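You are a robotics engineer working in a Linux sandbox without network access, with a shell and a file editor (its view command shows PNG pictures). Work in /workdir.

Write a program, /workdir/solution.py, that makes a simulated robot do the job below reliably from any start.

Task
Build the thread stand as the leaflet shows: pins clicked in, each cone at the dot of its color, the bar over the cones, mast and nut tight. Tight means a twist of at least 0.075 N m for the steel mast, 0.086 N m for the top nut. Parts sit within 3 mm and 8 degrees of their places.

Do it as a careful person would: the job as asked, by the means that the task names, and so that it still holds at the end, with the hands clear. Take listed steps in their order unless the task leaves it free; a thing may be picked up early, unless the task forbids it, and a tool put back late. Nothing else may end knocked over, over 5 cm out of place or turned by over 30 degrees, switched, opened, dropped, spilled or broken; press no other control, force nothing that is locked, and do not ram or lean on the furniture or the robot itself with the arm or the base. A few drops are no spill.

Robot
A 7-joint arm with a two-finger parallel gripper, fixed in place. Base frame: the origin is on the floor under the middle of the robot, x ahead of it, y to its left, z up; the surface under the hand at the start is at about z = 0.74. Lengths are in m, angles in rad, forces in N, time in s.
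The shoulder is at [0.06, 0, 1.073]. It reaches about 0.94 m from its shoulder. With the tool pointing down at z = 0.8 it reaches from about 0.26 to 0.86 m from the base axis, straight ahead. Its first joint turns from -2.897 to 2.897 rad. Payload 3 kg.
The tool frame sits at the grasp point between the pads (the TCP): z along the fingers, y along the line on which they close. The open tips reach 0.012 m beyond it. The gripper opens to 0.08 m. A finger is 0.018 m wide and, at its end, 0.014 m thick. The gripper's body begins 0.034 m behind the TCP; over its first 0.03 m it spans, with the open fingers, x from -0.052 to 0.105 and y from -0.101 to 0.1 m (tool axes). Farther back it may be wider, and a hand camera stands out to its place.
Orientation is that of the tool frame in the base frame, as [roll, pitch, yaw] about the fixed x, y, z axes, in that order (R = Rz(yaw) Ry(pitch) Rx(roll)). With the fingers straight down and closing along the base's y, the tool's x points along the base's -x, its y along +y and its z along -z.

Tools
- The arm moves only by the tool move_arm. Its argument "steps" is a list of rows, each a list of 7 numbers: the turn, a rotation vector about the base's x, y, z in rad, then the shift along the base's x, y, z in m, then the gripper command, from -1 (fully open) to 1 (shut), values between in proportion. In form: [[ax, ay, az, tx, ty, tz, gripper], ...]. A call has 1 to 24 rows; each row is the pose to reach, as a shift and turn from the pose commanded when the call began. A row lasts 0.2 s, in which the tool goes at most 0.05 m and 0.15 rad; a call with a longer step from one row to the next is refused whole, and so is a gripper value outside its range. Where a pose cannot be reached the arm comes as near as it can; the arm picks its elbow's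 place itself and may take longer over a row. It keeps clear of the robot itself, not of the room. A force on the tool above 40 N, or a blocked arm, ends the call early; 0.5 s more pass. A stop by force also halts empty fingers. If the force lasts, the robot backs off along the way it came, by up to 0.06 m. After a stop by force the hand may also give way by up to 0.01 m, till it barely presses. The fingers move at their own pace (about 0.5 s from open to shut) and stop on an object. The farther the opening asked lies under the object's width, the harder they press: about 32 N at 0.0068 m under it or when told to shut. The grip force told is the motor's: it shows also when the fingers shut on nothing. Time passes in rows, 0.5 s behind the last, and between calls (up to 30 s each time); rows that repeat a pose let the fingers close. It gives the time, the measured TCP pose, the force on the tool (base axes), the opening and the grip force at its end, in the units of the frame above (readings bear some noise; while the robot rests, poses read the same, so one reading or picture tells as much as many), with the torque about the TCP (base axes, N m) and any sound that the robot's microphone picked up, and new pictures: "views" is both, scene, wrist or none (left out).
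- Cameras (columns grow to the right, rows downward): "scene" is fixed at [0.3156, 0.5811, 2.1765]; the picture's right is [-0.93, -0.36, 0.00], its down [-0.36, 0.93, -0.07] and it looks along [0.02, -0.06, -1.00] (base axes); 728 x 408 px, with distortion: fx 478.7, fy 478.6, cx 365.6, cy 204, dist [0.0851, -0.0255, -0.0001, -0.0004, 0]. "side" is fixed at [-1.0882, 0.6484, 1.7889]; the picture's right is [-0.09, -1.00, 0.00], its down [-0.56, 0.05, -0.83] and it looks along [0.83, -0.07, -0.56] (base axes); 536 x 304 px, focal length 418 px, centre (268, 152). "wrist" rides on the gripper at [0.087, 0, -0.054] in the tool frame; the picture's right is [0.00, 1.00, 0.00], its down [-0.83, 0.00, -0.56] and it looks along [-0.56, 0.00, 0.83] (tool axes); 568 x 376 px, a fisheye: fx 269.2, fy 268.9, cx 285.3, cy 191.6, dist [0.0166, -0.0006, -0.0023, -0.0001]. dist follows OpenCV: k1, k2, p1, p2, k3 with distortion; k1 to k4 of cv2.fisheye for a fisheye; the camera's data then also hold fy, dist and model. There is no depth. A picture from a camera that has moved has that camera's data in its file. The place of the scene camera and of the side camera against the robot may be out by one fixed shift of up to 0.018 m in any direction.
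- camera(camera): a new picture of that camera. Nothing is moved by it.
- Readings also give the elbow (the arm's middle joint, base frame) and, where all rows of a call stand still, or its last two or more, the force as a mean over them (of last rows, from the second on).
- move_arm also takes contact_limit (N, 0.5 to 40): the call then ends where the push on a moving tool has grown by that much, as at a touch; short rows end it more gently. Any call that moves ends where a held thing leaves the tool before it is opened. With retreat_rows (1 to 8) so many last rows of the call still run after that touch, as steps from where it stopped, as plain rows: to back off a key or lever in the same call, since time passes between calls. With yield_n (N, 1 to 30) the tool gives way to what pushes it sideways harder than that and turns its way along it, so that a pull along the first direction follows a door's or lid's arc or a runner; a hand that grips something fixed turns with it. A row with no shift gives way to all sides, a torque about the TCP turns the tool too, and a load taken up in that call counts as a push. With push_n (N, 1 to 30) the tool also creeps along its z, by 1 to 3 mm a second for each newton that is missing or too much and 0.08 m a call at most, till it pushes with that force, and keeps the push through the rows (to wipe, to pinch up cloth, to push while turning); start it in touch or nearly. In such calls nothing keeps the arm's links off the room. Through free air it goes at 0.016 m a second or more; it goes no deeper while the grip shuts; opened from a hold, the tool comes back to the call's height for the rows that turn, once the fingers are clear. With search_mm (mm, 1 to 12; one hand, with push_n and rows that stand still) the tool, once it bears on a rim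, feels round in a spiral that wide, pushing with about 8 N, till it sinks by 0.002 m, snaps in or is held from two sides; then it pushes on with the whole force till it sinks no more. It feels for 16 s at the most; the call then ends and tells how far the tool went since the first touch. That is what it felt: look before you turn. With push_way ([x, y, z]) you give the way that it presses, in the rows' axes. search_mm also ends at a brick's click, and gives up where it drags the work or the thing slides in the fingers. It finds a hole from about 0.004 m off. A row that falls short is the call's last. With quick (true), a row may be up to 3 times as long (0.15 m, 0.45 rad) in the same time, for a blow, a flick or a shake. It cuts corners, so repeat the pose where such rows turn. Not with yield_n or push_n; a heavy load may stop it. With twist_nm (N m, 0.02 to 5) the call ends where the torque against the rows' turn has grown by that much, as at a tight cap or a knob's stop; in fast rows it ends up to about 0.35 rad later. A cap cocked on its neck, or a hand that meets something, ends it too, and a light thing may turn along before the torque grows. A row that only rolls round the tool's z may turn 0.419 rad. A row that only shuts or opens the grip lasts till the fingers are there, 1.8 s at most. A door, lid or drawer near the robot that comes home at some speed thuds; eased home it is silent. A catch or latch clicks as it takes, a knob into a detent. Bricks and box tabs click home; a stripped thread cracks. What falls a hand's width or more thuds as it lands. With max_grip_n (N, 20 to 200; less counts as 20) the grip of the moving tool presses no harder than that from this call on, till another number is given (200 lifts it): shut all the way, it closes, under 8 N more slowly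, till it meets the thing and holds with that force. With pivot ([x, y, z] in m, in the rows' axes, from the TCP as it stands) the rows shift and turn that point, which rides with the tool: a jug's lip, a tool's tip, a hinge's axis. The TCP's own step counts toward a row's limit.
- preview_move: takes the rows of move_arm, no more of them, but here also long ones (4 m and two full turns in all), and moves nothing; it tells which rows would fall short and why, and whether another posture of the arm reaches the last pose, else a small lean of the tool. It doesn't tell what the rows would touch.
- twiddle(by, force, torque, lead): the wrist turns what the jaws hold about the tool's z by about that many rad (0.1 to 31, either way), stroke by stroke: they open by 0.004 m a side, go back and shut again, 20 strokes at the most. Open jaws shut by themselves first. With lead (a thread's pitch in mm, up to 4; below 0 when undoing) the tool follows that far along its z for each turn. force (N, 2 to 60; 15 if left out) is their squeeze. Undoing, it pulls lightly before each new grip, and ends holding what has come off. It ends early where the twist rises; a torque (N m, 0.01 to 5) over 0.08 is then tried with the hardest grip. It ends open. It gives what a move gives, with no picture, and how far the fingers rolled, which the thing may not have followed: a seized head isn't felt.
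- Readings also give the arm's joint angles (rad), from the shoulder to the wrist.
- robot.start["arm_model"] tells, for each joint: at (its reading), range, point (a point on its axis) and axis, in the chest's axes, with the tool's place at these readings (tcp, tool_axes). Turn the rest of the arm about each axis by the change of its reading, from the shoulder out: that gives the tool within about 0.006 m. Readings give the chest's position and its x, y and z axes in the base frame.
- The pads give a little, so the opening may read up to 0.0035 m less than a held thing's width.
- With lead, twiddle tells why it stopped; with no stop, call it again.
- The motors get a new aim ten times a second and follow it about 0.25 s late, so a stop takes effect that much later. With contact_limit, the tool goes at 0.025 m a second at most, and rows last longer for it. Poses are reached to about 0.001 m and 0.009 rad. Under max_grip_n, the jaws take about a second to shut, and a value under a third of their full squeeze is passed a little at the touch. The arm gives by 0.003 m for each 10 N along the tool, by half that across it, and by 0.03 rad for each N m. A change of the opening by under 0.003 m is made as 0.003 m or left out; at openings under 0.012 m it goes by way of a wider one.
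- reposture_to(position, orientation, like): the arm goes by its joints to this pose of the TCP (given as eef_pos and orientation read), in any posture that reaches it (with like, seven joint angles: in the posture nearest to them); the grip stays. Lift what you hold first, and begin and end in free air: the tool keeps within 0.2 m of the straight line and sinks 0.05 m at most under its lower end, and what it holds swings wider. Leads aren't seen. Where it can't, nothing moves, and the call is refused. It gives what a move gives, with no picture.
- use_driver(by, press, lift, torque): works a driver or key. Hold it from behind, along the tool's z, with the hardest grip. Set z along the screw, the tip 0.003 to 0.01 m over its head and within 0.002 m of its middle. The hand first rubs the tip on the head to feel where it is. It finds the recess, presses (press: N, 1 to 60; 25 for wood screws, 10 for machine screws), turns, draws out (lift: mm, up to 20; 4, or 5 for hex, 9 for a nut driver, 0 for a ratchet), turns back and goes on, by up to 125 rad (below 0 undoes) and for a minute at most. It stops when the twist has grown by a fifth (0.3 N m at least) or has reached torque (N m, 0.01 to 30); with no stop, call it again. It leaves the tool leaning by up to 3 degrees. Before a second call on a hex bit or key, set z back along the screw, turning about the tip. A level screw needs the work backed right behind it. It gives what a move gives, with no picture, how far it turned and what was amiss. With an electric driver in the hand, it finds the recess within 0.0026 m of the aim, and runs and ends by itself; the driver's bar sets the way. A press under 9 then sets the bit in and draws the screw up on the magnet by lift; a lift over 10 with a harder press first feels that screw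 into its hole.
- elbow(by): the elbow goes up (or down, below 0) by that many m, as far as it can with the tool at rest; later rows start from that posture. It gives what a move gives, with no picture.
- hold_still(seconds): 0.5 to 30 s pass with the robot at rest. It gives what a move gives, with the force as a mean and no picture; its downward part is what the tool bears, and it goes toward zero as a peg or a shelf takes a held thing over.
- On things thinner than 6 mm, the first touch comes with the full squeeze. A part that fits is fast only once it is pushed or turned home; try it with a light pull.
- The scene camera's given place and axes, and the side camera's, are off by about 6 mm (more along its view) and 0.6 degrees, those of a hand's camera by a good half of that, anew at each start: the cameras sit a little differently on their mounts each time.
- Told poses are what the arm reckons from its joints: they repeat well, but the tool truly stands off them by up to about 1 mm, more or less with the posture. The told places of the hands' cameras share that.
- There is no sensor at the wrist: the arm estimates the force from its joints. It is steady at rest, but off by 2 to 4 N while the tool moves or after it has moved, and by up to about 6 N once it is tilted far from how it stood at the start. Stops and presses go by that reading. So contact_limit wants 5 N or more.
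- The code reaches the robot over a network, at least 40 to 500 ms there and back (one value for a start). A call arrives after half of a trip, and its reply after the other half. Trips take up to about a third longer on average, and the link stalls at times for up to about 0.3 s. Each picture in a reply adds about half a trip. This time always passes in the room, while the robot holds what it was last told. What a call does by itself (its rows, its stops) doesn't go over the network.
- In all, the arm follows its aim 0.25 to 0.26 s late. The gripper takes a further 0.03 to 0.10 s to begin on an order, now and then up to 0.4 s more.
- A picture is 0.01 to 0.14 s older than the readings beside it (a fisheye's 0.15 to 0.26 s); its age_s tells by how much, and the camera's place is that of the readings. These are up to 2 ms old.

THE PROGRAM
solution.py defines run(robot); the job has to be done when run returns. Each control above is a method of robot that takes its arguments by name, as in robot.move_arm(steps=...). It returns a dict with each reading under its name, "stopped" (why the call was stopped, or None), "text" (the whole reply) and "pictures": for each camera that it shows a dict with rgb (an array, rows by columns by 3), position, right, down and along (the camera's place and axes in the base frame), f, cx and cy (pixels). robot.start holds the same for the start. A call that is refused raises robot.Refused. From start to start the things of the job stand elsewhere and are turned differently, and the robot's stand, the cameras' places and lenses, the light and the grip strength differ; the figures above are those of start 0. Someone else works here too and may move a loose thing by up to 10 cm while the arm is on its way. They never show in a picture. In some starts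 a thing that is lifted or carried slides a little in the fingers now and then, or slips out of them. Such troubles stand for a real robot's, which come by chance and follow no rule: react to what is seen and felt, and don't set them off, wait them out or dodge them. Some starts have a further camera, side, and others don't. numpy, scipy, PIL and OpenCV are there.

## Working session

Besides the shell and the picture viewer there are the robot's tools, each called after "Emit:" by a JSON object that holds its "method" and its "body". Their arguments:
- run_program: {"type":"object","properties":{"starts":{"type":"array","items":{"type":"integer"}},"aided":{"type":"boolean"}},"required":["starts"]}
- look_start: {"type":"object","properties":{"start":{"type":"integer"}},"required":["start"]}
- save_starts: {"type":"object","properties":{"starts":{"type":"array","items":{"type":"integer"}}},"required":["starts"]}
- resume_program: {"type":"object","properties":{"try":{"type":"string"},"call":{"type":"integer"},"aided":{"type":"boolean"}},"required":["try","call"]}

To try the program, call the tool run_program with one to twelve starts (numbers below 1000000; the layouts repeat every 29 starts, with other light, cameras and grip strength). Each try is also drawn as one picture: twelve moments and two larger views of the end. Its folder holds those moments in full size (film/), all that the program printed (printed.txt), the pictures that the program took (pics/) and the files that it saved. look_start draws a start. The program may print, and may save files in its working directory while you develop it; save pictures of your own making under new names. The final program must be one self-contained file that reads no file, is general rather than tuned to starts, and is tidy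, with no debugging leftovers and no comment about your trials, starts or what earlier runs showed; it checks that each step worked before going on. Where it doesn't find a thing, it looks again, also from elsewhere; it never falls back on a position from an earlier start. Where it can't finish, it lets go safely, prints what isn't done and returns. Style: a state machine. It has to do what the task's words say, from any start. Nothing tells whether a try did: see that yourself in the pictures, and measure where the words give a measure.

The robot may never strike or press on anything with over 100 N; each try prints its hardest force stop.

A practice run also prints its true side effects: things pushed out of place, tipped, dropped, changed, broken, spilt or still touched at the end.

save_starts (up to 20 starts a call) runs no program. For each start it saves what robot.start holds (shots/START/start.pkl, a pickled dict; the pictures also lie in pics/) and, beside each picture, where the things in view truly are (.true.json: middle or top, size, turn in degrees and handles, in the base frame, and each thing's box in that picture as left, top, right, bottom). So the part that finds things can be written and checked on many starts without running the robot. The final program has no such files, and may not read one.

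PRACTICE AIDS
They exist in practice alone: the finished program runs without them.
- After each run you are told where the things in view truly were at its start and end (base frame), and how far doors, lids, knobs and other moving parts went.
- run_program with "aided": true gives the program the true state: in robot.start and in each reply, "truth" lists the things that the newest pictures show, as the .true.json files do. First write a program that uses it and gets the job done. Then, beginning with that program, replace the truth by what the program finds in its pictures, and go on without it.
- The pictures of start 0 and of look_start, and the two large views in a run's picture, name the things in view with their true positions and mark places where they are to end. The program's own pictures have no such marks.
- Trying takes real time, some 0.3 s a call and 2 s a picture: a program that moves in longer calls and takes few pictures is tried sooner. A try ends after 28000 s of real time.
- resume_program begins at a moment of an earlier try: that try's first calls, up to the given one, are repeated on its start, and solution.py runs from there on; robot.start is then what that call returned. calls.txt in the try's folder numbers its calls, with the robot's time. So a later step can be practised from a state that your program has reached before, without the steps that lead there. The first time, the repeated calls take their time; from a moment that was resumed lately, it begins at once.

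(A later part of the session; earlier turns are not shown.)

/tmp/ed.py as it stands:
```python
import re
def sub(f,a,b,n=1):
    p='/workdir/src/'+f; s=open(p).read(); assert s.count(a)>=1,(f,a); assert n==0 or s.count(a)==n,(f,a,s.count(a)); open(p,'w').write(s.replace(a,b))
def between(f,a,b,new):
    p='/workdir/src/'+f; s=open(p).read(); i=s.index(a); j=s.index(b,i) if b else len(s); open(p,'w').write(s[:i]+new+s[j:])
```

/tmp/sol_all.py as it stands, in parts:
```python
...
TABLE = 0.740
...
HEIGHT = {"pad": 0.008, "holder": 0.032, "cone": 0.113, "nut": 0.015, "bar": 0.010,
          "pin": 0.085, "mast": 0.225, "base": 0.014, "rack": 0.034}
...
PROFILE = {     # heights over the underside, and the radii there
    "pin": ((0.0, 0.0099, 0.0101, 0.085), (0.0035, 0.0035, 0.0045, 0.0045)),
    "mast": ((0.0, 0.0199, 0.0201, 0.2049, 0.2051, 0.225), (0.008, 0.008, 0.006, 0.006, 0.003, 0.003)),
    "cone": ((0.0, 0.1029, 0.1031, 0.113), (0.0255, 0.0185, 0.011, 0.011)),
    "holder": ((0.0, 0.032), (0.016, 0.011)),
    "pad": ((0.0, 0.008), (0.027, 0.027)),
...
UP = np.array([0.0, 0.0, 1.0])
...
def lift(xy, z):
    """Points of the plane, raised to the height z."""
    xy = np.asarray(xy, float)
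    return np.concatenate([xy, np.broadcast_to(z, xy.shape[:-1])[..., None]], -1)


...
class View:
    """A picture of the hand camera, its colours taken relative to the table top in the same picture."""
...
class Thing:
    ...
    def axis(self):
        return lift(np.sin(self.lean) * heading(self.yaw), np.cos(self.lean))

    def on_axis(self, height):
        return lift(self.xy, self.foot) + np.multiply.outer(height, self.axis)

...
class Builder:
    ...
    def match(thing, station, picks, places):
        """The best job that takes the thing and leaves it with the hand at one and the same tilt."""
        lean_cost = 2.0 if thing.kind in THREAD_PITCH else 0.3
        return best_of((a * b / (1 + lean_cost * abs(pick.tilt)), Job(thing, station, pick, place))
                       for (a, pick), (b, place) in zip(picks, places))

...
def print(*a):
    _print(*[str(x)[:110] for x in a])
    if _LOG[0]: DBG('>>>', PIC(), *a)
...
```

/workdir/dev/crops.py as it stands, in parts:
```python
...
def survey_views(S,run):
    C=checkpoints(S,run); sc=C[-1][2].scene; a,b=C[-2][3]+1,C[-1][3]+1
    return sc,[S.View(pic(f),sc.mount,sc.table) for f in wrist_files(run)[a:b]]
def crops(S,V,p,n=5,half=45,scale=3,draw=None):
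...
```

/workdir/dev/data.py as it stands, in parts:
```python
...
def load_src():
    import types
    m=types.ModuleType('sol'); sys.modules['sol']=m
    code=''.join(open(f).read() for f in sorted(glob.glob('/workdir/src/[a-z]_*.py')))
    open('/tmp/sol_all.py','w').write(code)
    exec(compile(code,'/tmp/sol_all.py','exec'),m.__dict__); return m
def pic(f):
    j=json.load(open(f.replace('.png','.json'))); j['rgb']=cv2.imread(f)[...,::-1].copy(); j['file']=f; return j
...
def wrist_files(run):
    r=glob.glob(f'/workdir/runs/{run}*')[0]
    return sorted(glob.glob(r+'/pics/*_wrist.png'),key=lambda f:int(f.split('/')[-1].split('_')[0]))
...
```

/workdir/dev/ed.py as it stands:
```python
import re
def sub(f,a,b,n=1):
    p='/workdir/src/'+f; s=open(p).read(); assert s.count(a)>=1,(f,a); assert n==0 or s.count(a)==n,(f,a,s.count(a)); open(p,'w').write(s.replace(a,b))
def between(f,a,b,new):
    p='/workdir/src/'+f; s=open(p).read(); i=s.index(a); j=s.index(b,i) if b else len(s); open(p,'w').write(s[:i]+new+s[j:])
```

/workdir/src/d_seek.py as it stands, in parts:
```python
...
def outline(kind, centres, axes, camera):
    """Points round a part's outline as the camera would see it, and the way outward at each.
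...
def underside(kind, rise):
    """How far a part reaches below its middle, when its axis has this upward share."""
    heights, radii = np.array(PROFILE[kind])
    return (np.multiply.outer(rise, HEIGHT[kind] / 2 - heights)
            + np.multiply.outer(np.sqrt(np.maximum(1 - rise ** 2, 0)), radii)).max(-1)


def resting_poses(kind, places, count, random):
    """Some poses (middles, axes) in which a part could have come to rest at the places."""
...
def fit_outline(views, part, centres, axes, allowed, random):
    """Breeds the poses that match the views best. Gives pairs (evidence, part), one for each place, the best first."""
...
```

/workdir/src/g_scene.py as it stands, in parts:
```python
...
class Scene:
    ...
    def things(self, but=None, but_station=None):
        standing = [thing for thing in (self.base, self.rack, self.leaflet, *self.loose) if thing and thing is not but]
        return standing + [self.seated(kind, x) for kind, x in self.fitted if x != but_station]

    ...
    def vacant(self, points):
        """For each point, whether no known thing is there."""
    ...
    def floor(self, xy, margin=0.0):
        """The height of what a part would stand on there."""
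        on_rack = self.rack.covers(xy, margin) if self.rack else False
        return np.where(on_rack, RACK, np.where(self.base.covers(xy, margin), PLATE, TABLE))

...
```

View /workdir/v/a.png

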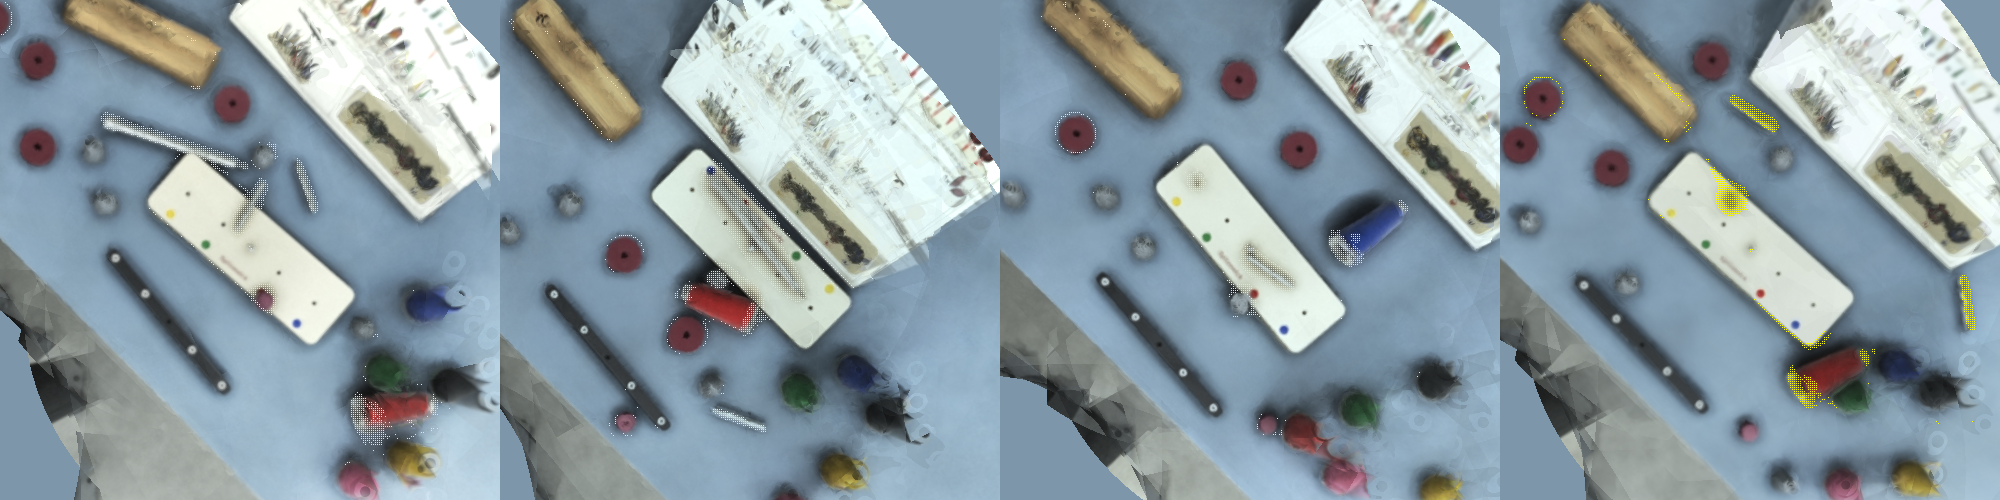

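```bash
cd /workdir && python3 - <<'E'
import sys; sys.path.insert(0,'dev')
from ed import *
between('d_seek.py','        free = allowed(centres)','        centres, axes = centres[free]','''        free = allowed(centres, axes)
        if not free.any():
            return []
''')
between('g_scene.py','        tree, random = KDTree','    def floor(self','''        return self.fit(views, part, places, 15000)

    def fit(self, views, part, places, count):
        """Pairs (evidence, part) for the poses at these places that the views bear out, the likeliest first."""
        def allowed(centres, axes):
            belly = np.interp(HEIGHT[part.kind] / 2, *PROFILE[part.kind]) * np.linalg.norm(axes[:, :2], axis=1)
            lowest = [centres + share * HEIGHT[part.kind] * axes - np.outer(belly, UP) for share in (-0.3, 0.0, 0.3)]
            return (np.all([point[:, 2] > self.floor(point[:, :2], -0.004) - 0.003 for point in lowest], 0)
                    & (centres[:, 2] - underside(part.kind, axes[:, 2]) > TABLE - 0.002)
                    & (tree.query(centres[:, :2])[0] < 0.006) & self.vacant(centres))

        tree, random = KDTree(places[:, :2]), np.random.default_rng(len(places))
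        centres, axes = resting_poses(part.kind, places, count, random)
        if part.fallen:
            centres[:500] = part.on_axis(HEIGHT[part.kind] / 2) + random.normal(0, 0.002, (500, 3))
            axes[:500] = np.outer(random.choice([-1, 1], 500), part.axis)
        return fit_outline(views, part, centres, axes, allowed, random)

    def refit(self, views, part):
        """The best pair (evidence, part) near where a fallen part seemed to be."""
        steps = np.arange(-0.024, 0.025, 0.003)
        xy = part.on_axis(HEIGHT[part.kind] / 2)[:2] + np.dstack(np.meshgrid(steps, steps)).reshape(-1, 2)
        return self.fit(views, part, lift(xy, self.floor(xy)), 10000)

''')
E
cat > dev/seek4.py <<'E'
import sys,time,re; sys.path.insert(0,'/workdir/dev')
from crops import *
S=load_src(); rows=[]
CASES=[('032_start10','033',[('pin',[0.498,0.525,0.759],-61,90),('pin',[0.632,0.385,0.758],48,90),('holder',[0.47,0.294,0.753],-98,99),('mast',[0.642,0.502,0.755],25,95),('cone',[0.694,0.377,0.762],79,95)]),
       ('032_start14','034',[('pin',[0.498,0.364,0.745],-48,90),('pin',[0.554,0.458,0.745],-30,90),('cone',[0.606,0.335,0.762],140,95),('pad',[0.259,0.637,0.763],227,50)])]
for run,close,L in CASES:
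    sc,_=survey_views(S,run); F=wrist_files(close)
    for t in sc.things(): t.lean=0; t.fallen=False
    G={}
    for l in open(glob.glob(f'runs/{close}*')[0]+'/debug.txt'):
        m=re.match(r'close (\[.*\]).*/p(\d+)',l)
        if m: G.setdefault(m.group(1),[]).append(int(m.group(2)))
    for (kind,c,yaw,lean),idx in zip(L,G.values()):
        V=[S.View(pic(F[i]),sc.mount,sc.table,0.08) for i in idx]; t0=time.time()
        part=S.Thing(kind,np.zeros(2),np.radians(yaw+4),lean=np.radians(lean-3),colour=np.array([-1.05,0.1,-0.47] if '10' in run else [-0.82,-0.8,-0.2]),fallen=True)
        f=np.array(c)+[0.005,-0.006,0.003]-part.axis*S.HEIGHT[kind]/2; part.xy=f[:2]; part.foot=f[2]
        R=sc.refit(V,part); e,t=R[0]; cc=t.on_axis(S.HEIGHT[kind]/2)
        other=max([x for x,o in R if o.axis@t.axis<0],default=0)
        print(kind,len(V),'%.0fs %.2f (flipped %.2f)'%(time.time()-t0,e,other),(cc-c)*1e3,'yaw %.1f lean %.1f'%tuple(np.degrees([t.yaw,t.lean])),yaw,lean)
        rows.append(crops(S,V,c,4,110,1,draw=lambda v:S.outline(kind,cc[None],t.axis[None],v.position)[0]))
rows.append(rows[0]*0)
cv2.imwrite('v/a.png',np.hstack([np.vstack(rows[:5]),np.vstack(rows[5:10])]))
E
python3 dev/seek4.py
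```

```text
pin 4 2s 0.26 (flipped 0.23) [ 3.22 10.53 24.11] yaw -47.2 lean 54.7 -61 90
pin 4 2s 0.55 (flipped 0.50) [-0.09  0.08 -0.04] yaw 47.7 lean 89.6 48 90
holder 4 1s 0.60 (flipped 0.36) [-0.31  0.05  2.08] yaw -97.0 lean 99.9 -98 99
mast 4 2s 0.54 (flipped 0.50) [ 0.82  0.86 -0.21] yaw 24.9 lean 95.9 25 95
cone 4 2s 0.46 (flipped 0.24) [0.04 1.28 1.32] yaw 79.0 lean 94.0 79 95
pin 4 2s 0.50 (flipped 0.46) [ 0.07 -0.31  2.27] yaw -46.8 lean 87.5 -48 90
pin 4 2s 0.62 (flipped 0.55) [ 0.19  0.44 -1.72] yaw -29.9 lean 89.8 -30 90
cone 4 2s 0.53 (flipped 0.30) [-0.25 -0.21  0.41] yaw 139.1 lean 93.4 140 95
pad 4 1s 0.37 (flipped 0.37) [1.95 0.1  2.93] yaw -131.3 lean 48.0 227 50
```

View /workdir/v/a.png

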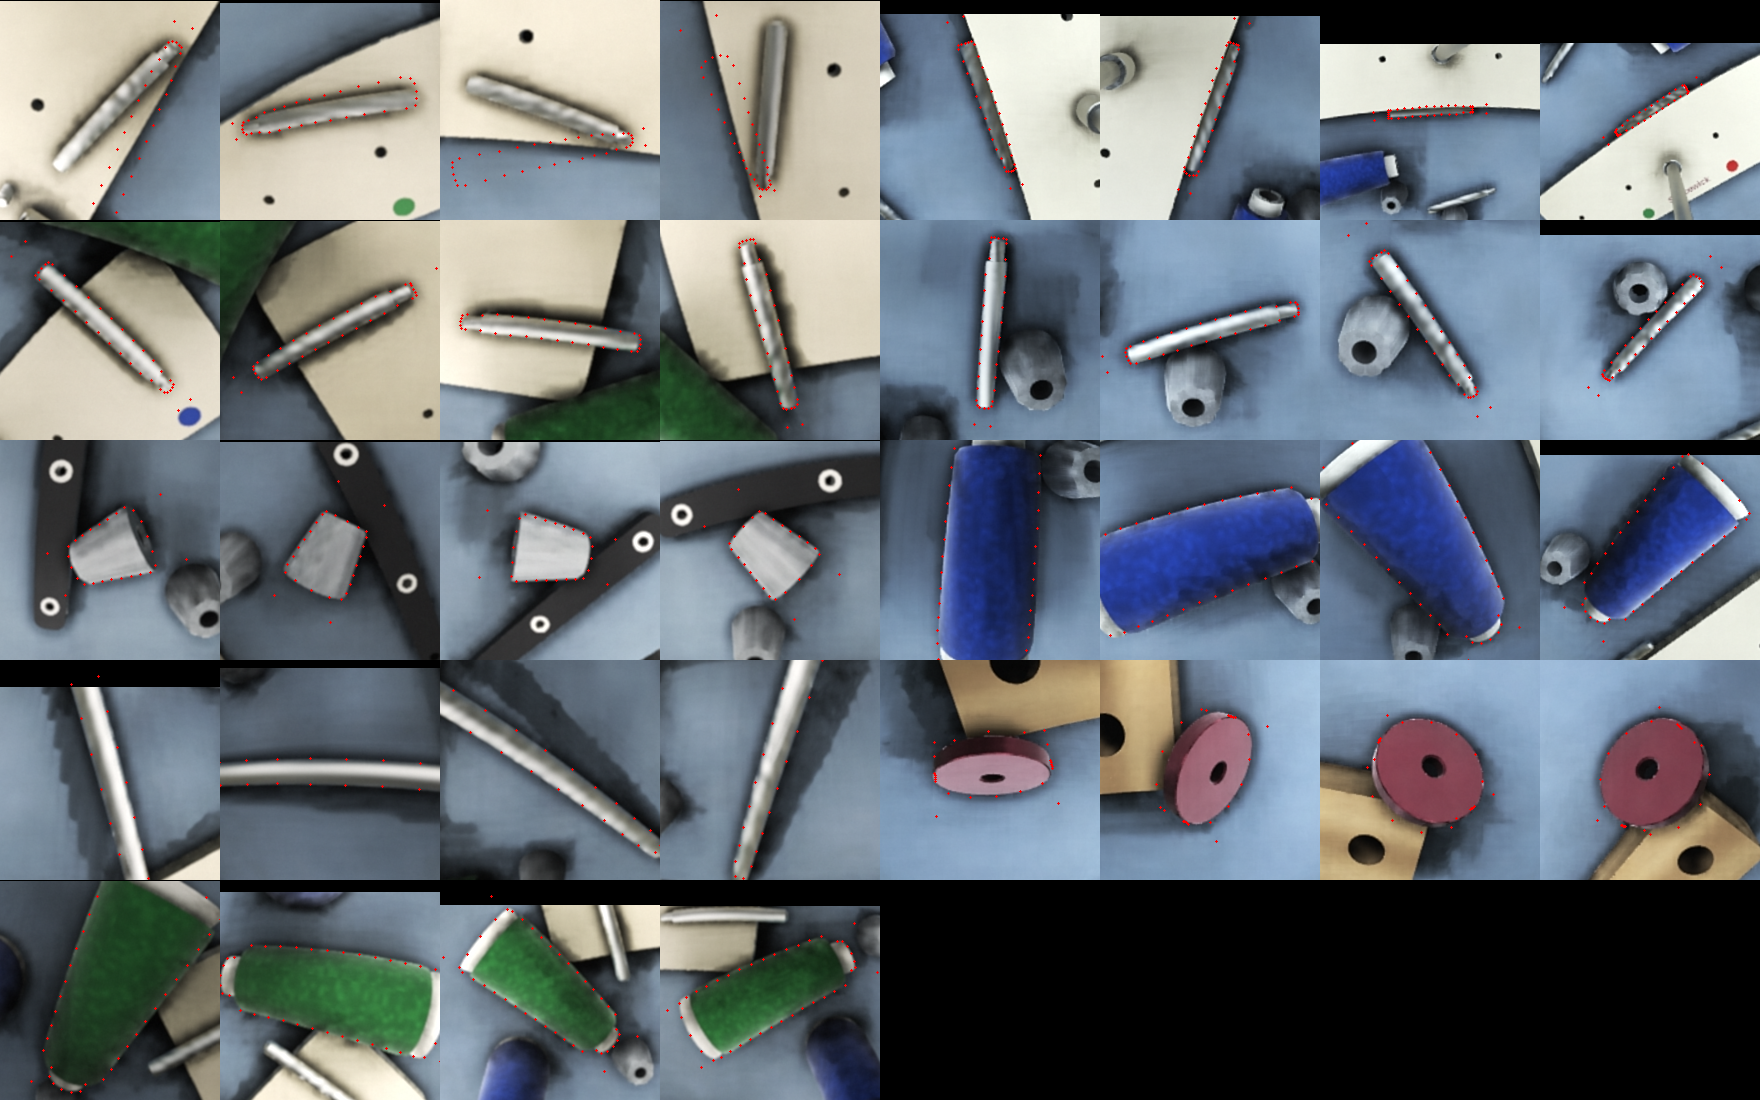

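```bash
cd /workdir && wc -l src/*.py && cat dev/build.sh && cat src/a_head.py && cat src/b_view.py
```

```text
   122 src/a_head.py
   102 src/b_view.py
   159 src/c_find.py
   231 src/d_measure.py
   105 src/d_seek.py
   315 src/e_plan.py
   147 src/f_arm.py
   277 src/g_scene.py
   718 src/h_build.py
   117 src/z_debug.py
  2293 total
#!/bin/bash
cd /workdir; cat src/[a-z]_*.py > solution.py; python3 -c "import ast;ast.parse(open('solution.py').read())" && wc -l solution.py
"""Builds the thread stand: mast, pins, felt pads, cone holders, cones, guide bar, top nut.

The hand camera maps the table and is calibrated on the holes and dots of the base plate. A state
machine then takes the parts one by one: it looks again, plans a grip that is free of collisions,
carries the part over, fits it by feel, and checks the result before it goes on.
"""
import copy
import itertools
from dataclasses import dataclass, replace
from enum import Enum, auto

import cv2
import numpy as np
from scipy.optimize import least_squares
from scipy.spatial import KDTree
from scipy.spatial.transform import Rotation

# ---------------------------------------------------------------- the kit (m)

TABLE = 0.740
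PLATE = TABLE + 0.014                       # top of the base plate
RACK = TABLE + 0.034                        # top of the rack that holds the pins and the mast
SIZE = {"base": (0.330, 0.104), "rack": (0.226, 0.056), "bar": (0.280, 0.018)}
STATIONS = (-0.125, -0.055, 0.055, 0.125)   # pin holes and bar eyelets, along the row
DOT_OFFSET = -0.040                         # the colour dots lie beside the holes
RACK_PINS = (-0.089, -0.047, -0.005, 0.037)
RACK_MAST = 0.089
LEAFLET_SIZE = (0.42, 0.30)
LEAFLET_LEAN = np.radians(30)

HEIGHT = {"pad": 0.008, "holder": 0.032, "cone": 0.113, "nut": 0.015, "bar": 0.010,
          "pin": 0.085, "mast": 0.225, "base": 0.014, "rack": 0.034}
RADIUS = {"pad": 0.027, "holder": 0.016, "cone": 0.0255, "nut": 0.0135,
          "pin": 0.0045, "mast": 0.006}
PROFILE = {     # heights over the underside, and the radii there
    "pin": ((0.0, 0.0099, 0.0101, 0.085), (0.0035, 0.0035, 0.0045, 0.0045)),
    "mast": ((0.0, 0.0199, 0.0201, 0.2049, 0.2051, 0.225), (0.008, 0.008, 0.006, 0.006, 0.003, 0.003)),
    "cone": ((0.0, 0.1029, 0.1031, 0.113), (0.0255, 0.0185, 0.011, 0.011)),
    "holder": ((0.0, 0.032), (0.016, 0.011)),
    "pad": ((0.0, 0.008), (0.027, 0.027)),
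    "nut": ((0.0, 0.015), (0.0135, 0.0135)),
}


@dataclass(frozen=True)
class Handling:
    """How a kind of part is held and where it goes. Heights are those of its underside."""
    hold_at: float      # the grasp point, above the underside
    opening: float      # of the jaws, to pass round it
    width: float        # between the jaws when it is held
    squeeze: float      # the opening asked for, to hold it
    entry: float        # where it first meets its pin, hole or thread
    release: float      # where it is let go
    seat: float         # where it ends


HANDLING = {
    "mast": Handling(0.1955, 0.036, 0.012, 0.0, PLATE + 0.014, PLATE, PLATE),
    "pin": Handling(0.0765, 0.026, 0.009, 0.0, PLATE, PLATE - 0.010, PLATE - 0.010),
    "pad": Handling(0.0135, 0.070, 0.048, 0.048, PLATE + 0.075, PLATE + 0.032, PLATE),
    "holder": Handling(0.024, 0.046, 0.027, 0.0, PLATE + 0.075, PLATE + 0.021, PLATE + 0.008),
    "cone": Handling(0.092, 0.056, 0.039, 0.0, PLATE + 0.075, PLATE + 0.008, PLATE + 0.008),
    "bar": Handling(0.0147, 0.036, 0.018, 0.0, PLATE + 0.225, PLATE + 0.205, PLATE + 0.205),
    "nut": Handling(0.017, 0.045, 0.027, 0.0, PLATE + 0.225, PLATE + 0.215, PLATE + 0.215),
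}
ORDER = ("mast", "pin", "pad", "holder", "cone", "bar", "nut")      # the steps of the leaflet
PLACES = {kind: (0.0,) if kind in ("mast", "bar", "nut") else STATIONS for kind in ORDER}
THREAD_PITCH = {"mast": 1.25, "nut": 1.0}   # mm
THREAD_LENGTH = 0.005                       # from the first touch until it is tight
DRAG_OPENING = 0.012                        # of the jaws, when the fingertips slide a flat part along
TIGHT = 0.15                                # N m, well over what the task asks for

UP = np.array([0.0, 0.0, 1.0])
CAMERA_AT = np.array([0.087, 0.0, -0.054])  # the hand camera in the tool's frame, and its right, down, along
CAMERA_AXES = np.array([[0.0, 1.0, 0.0], [-0.83, 0.0, -0.56], [-0.56, 0.0, 0.83]])


class Setback(Exception):
    """A step did not go as planned."""


def best_of(options):
    """Of some pairs (merit, choice), the one with the highest merit; (0, None) if there are none."""
    return max(options, key=lambda option: option[0], default=(0.0, None))


def ranked(options):
    """Of some pairs (merit, choice), the choices that have any merit, the best first."""
    return [choice for merit, choice in sorted(options, key=lambda option: -option[0]) if merit > 0]


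def unit(vector):
    return vector / np.linalg.norm(vector, axis=-1, keepdims=True)


def heading(angle):
    return np.stack([np.cos(angle), np.sin(angle)], -1)


def turn2(angle):
    return np.array([[np.cos(angle), -np.sin(angle)], [np.sin(angle), np.cos(angle)]])


def wrap(angle):
    return (angle + np.pi) % (2 * np.pi) - np.pi


def lift(xy, z):
    """Points of the plane, raised to the height z."""
    xy = np.asarray(xy, float)
    return np.concatenate([xy, np.broadcast_to(z, xy.shape[:-1])[..., None]], -1)


def circle(count):
    angles = np.arange(count) * 2 * np.pi / count
    return np.stack([np.cos(angles), np.sin(angles)], -1)


def pointing(yaw, tilt=0.0):
    """Tool axes: fingers down, the camera looking along yaw, the fingers leant that way by tilt."""
    return Rotation.from_euler("ZY", [yaw, -tilt]).as_matrix() @ np.diag([-1.0, 1.0, -1.0])


# ---------------------------------------------------------------- pictures

def log_colours(picture):
    """Three logarithms for each pixel: brightness, red over blue (warmth), red over green (redness)."""
    red, green, blue = np.moveaxis(np.log(picture["rgb"].astype(np.float32) + 8), -1, 0)
    return np.dstack([(red + green + blue) / 3, red - blue, red - green])


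def table_colour(picture, known=None):
    """The colour of the blue table top in this picture: the bluest large area, or the one nearest to known."""
    upper = slice(0, int(picture["cy"] + 0.25 * picture["f"]))
    peak = picture["rgb"][upper].max(-1)
    colours = log_colours(picture)[upper][(peak > 25) & (peak < 253)]
    if known is None:
        low, high = np.percentile(colours[:, 1], [5, 20])
        return np.median(colours[(colours[:, 1] >= low) & (colours[:, 1] <= high)], 0)
    alike = colours[np.abs(colours[:, 1:] - known[1:]).max(1) < 0.06]
    return np.median(alike, 0) if len(alike) > 2000 else known


class View:
    """A picture of the hand camera, its colours taken relative to the table top in the same picture."""

    def __init__(self, picture, mount, table, gap=0.0):
        self.picture = picture
        self.gap = gap              # the free width between the fingers
        self.earlier = None         # the view from the same place before anything was touched
        self.colours = log_colours(picture) - table_colour(picture, table)
        self.remount(mount)

    def remount(self, mount):
        """Applies the calibration: shift and turn in the camera's own axes."""
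        p = self.picture
        told = np.array([p["right"], p["down"], p["along"]], float)
        self.position = np.asarray(p["position"], float) + mount[:3] @ told
        self.axes = Rotation.from_rotvec(mount[3:]).as_matrix() @ told

    def project(self, points):
        """Pixels of the points, and whether each shows clear of the fingers and the lens's rim."""
        p = self.picture
        x, y, z = np.moveaxis((points - self.position) @ self.axes.T, -1, 0)
        off_axis = np.maximum(np.hypot(x, y), 1e-9)
        angle = np.arctan2(off_axis, z)
        k, square = p["dist"], angle * angle
        scale = angle * (1 + square * (k[0] + square * (k[1] + square * (k[2] + square * k[3])))) / off_axis
        u, v = p["cx"] + p["f"] * x * scale, p["cy"] + p.get("fy", p["f"]) * y * scale
        rows, columns = self.colours.shape[:2]
        clear = (y < 0.23 * z) | ((y < 0.5 * z) & (np.abs(x) < 4 * self.gap * z))
        shows = (angle < 1.0) & clear & (u > 1) & (u < columns - 2) & (v > 1) & (v < rows - 2)
        return np.stack([u, v], -1), shows

    def redness(self):
        return cv2.GaussianBlur(self.colours[..., 2], (0, 0), 1.0)

    def sample(self, points):
        """Colours at the points; NaN where they don't show."""
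        pixels, shows = self.project(points)
        grid = np.resize(pixels.astype(np.float32), (shows.size // 256 + 1, 256, 2))
        colours = cv2.remap(self.colours, grid, None, cv2.INTER_LINEAR)
        colours = colours.reshape(-1, 3)[:shows.size].reshape(*shows.shape, 3)
        colours[~shows] = np.nan
        return colours

    def changed(self, points):
        """From 0 to 1: how much the points look different from what they did in the earlier view."""
        if not self.earlier:
            return np.ones(points.shape[:-1])
        change = (self.sample(points) - self.earlier.sample(points)) * [0.5, 1, 1]
        return ramp(np.nan_to_num(np.linalg.norm(change, axis=-1)), 0.06, 0.14)


def middle(stack):
    """Median over the first axis that skips NaN; NaN where there is nothing else."""
    ordered = np.sort(stack, 0)
    count = np.isfinite(stack).sum(0)[None]
    low = np.take_along_axis(ordered, np.maximum(count - 1, 0) // 2, 0)
    high = np.take_along_axis(ordered, np.minimum(count // 2, len(stack) - 1), 0)
    return (low[0] + high[0]) / 2


class Plan:
    """A level plane as the views show it together. What lies in the plane is sharp, the rest fades."""

    def __init__(self, views, z, cell=0.002):
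        cameras = np.array([view.position[:2] for view in views])
        self.corner, self.cell = cameras.min(0) - 0.35, cell
        columns, rows = (np.arange(0, side, cell) for side in np.ptp(cameras, axis=0) + 0.7)
        points = lift(np.dstack(np.meshgrid(columns, rows)) + self.corner, z)
        stack = []
        for view in views:
            colours = view.sample(points)
            steep = np.linalg.norm(points[..., :2] - view.position[:2], axis=-1) < 1.05 * (view.position[2] - z)
            colours[~steep] = np.nan
            stack.append(colours)
        colours = middle(np.array(stack))
        self.seen = np.isfinite(colours[..., 0])
        self.colours = np.nan_to_num(colours)

    def place(self, column, row):
        return self.corner + self.cell * np.array([column, row], float)
```

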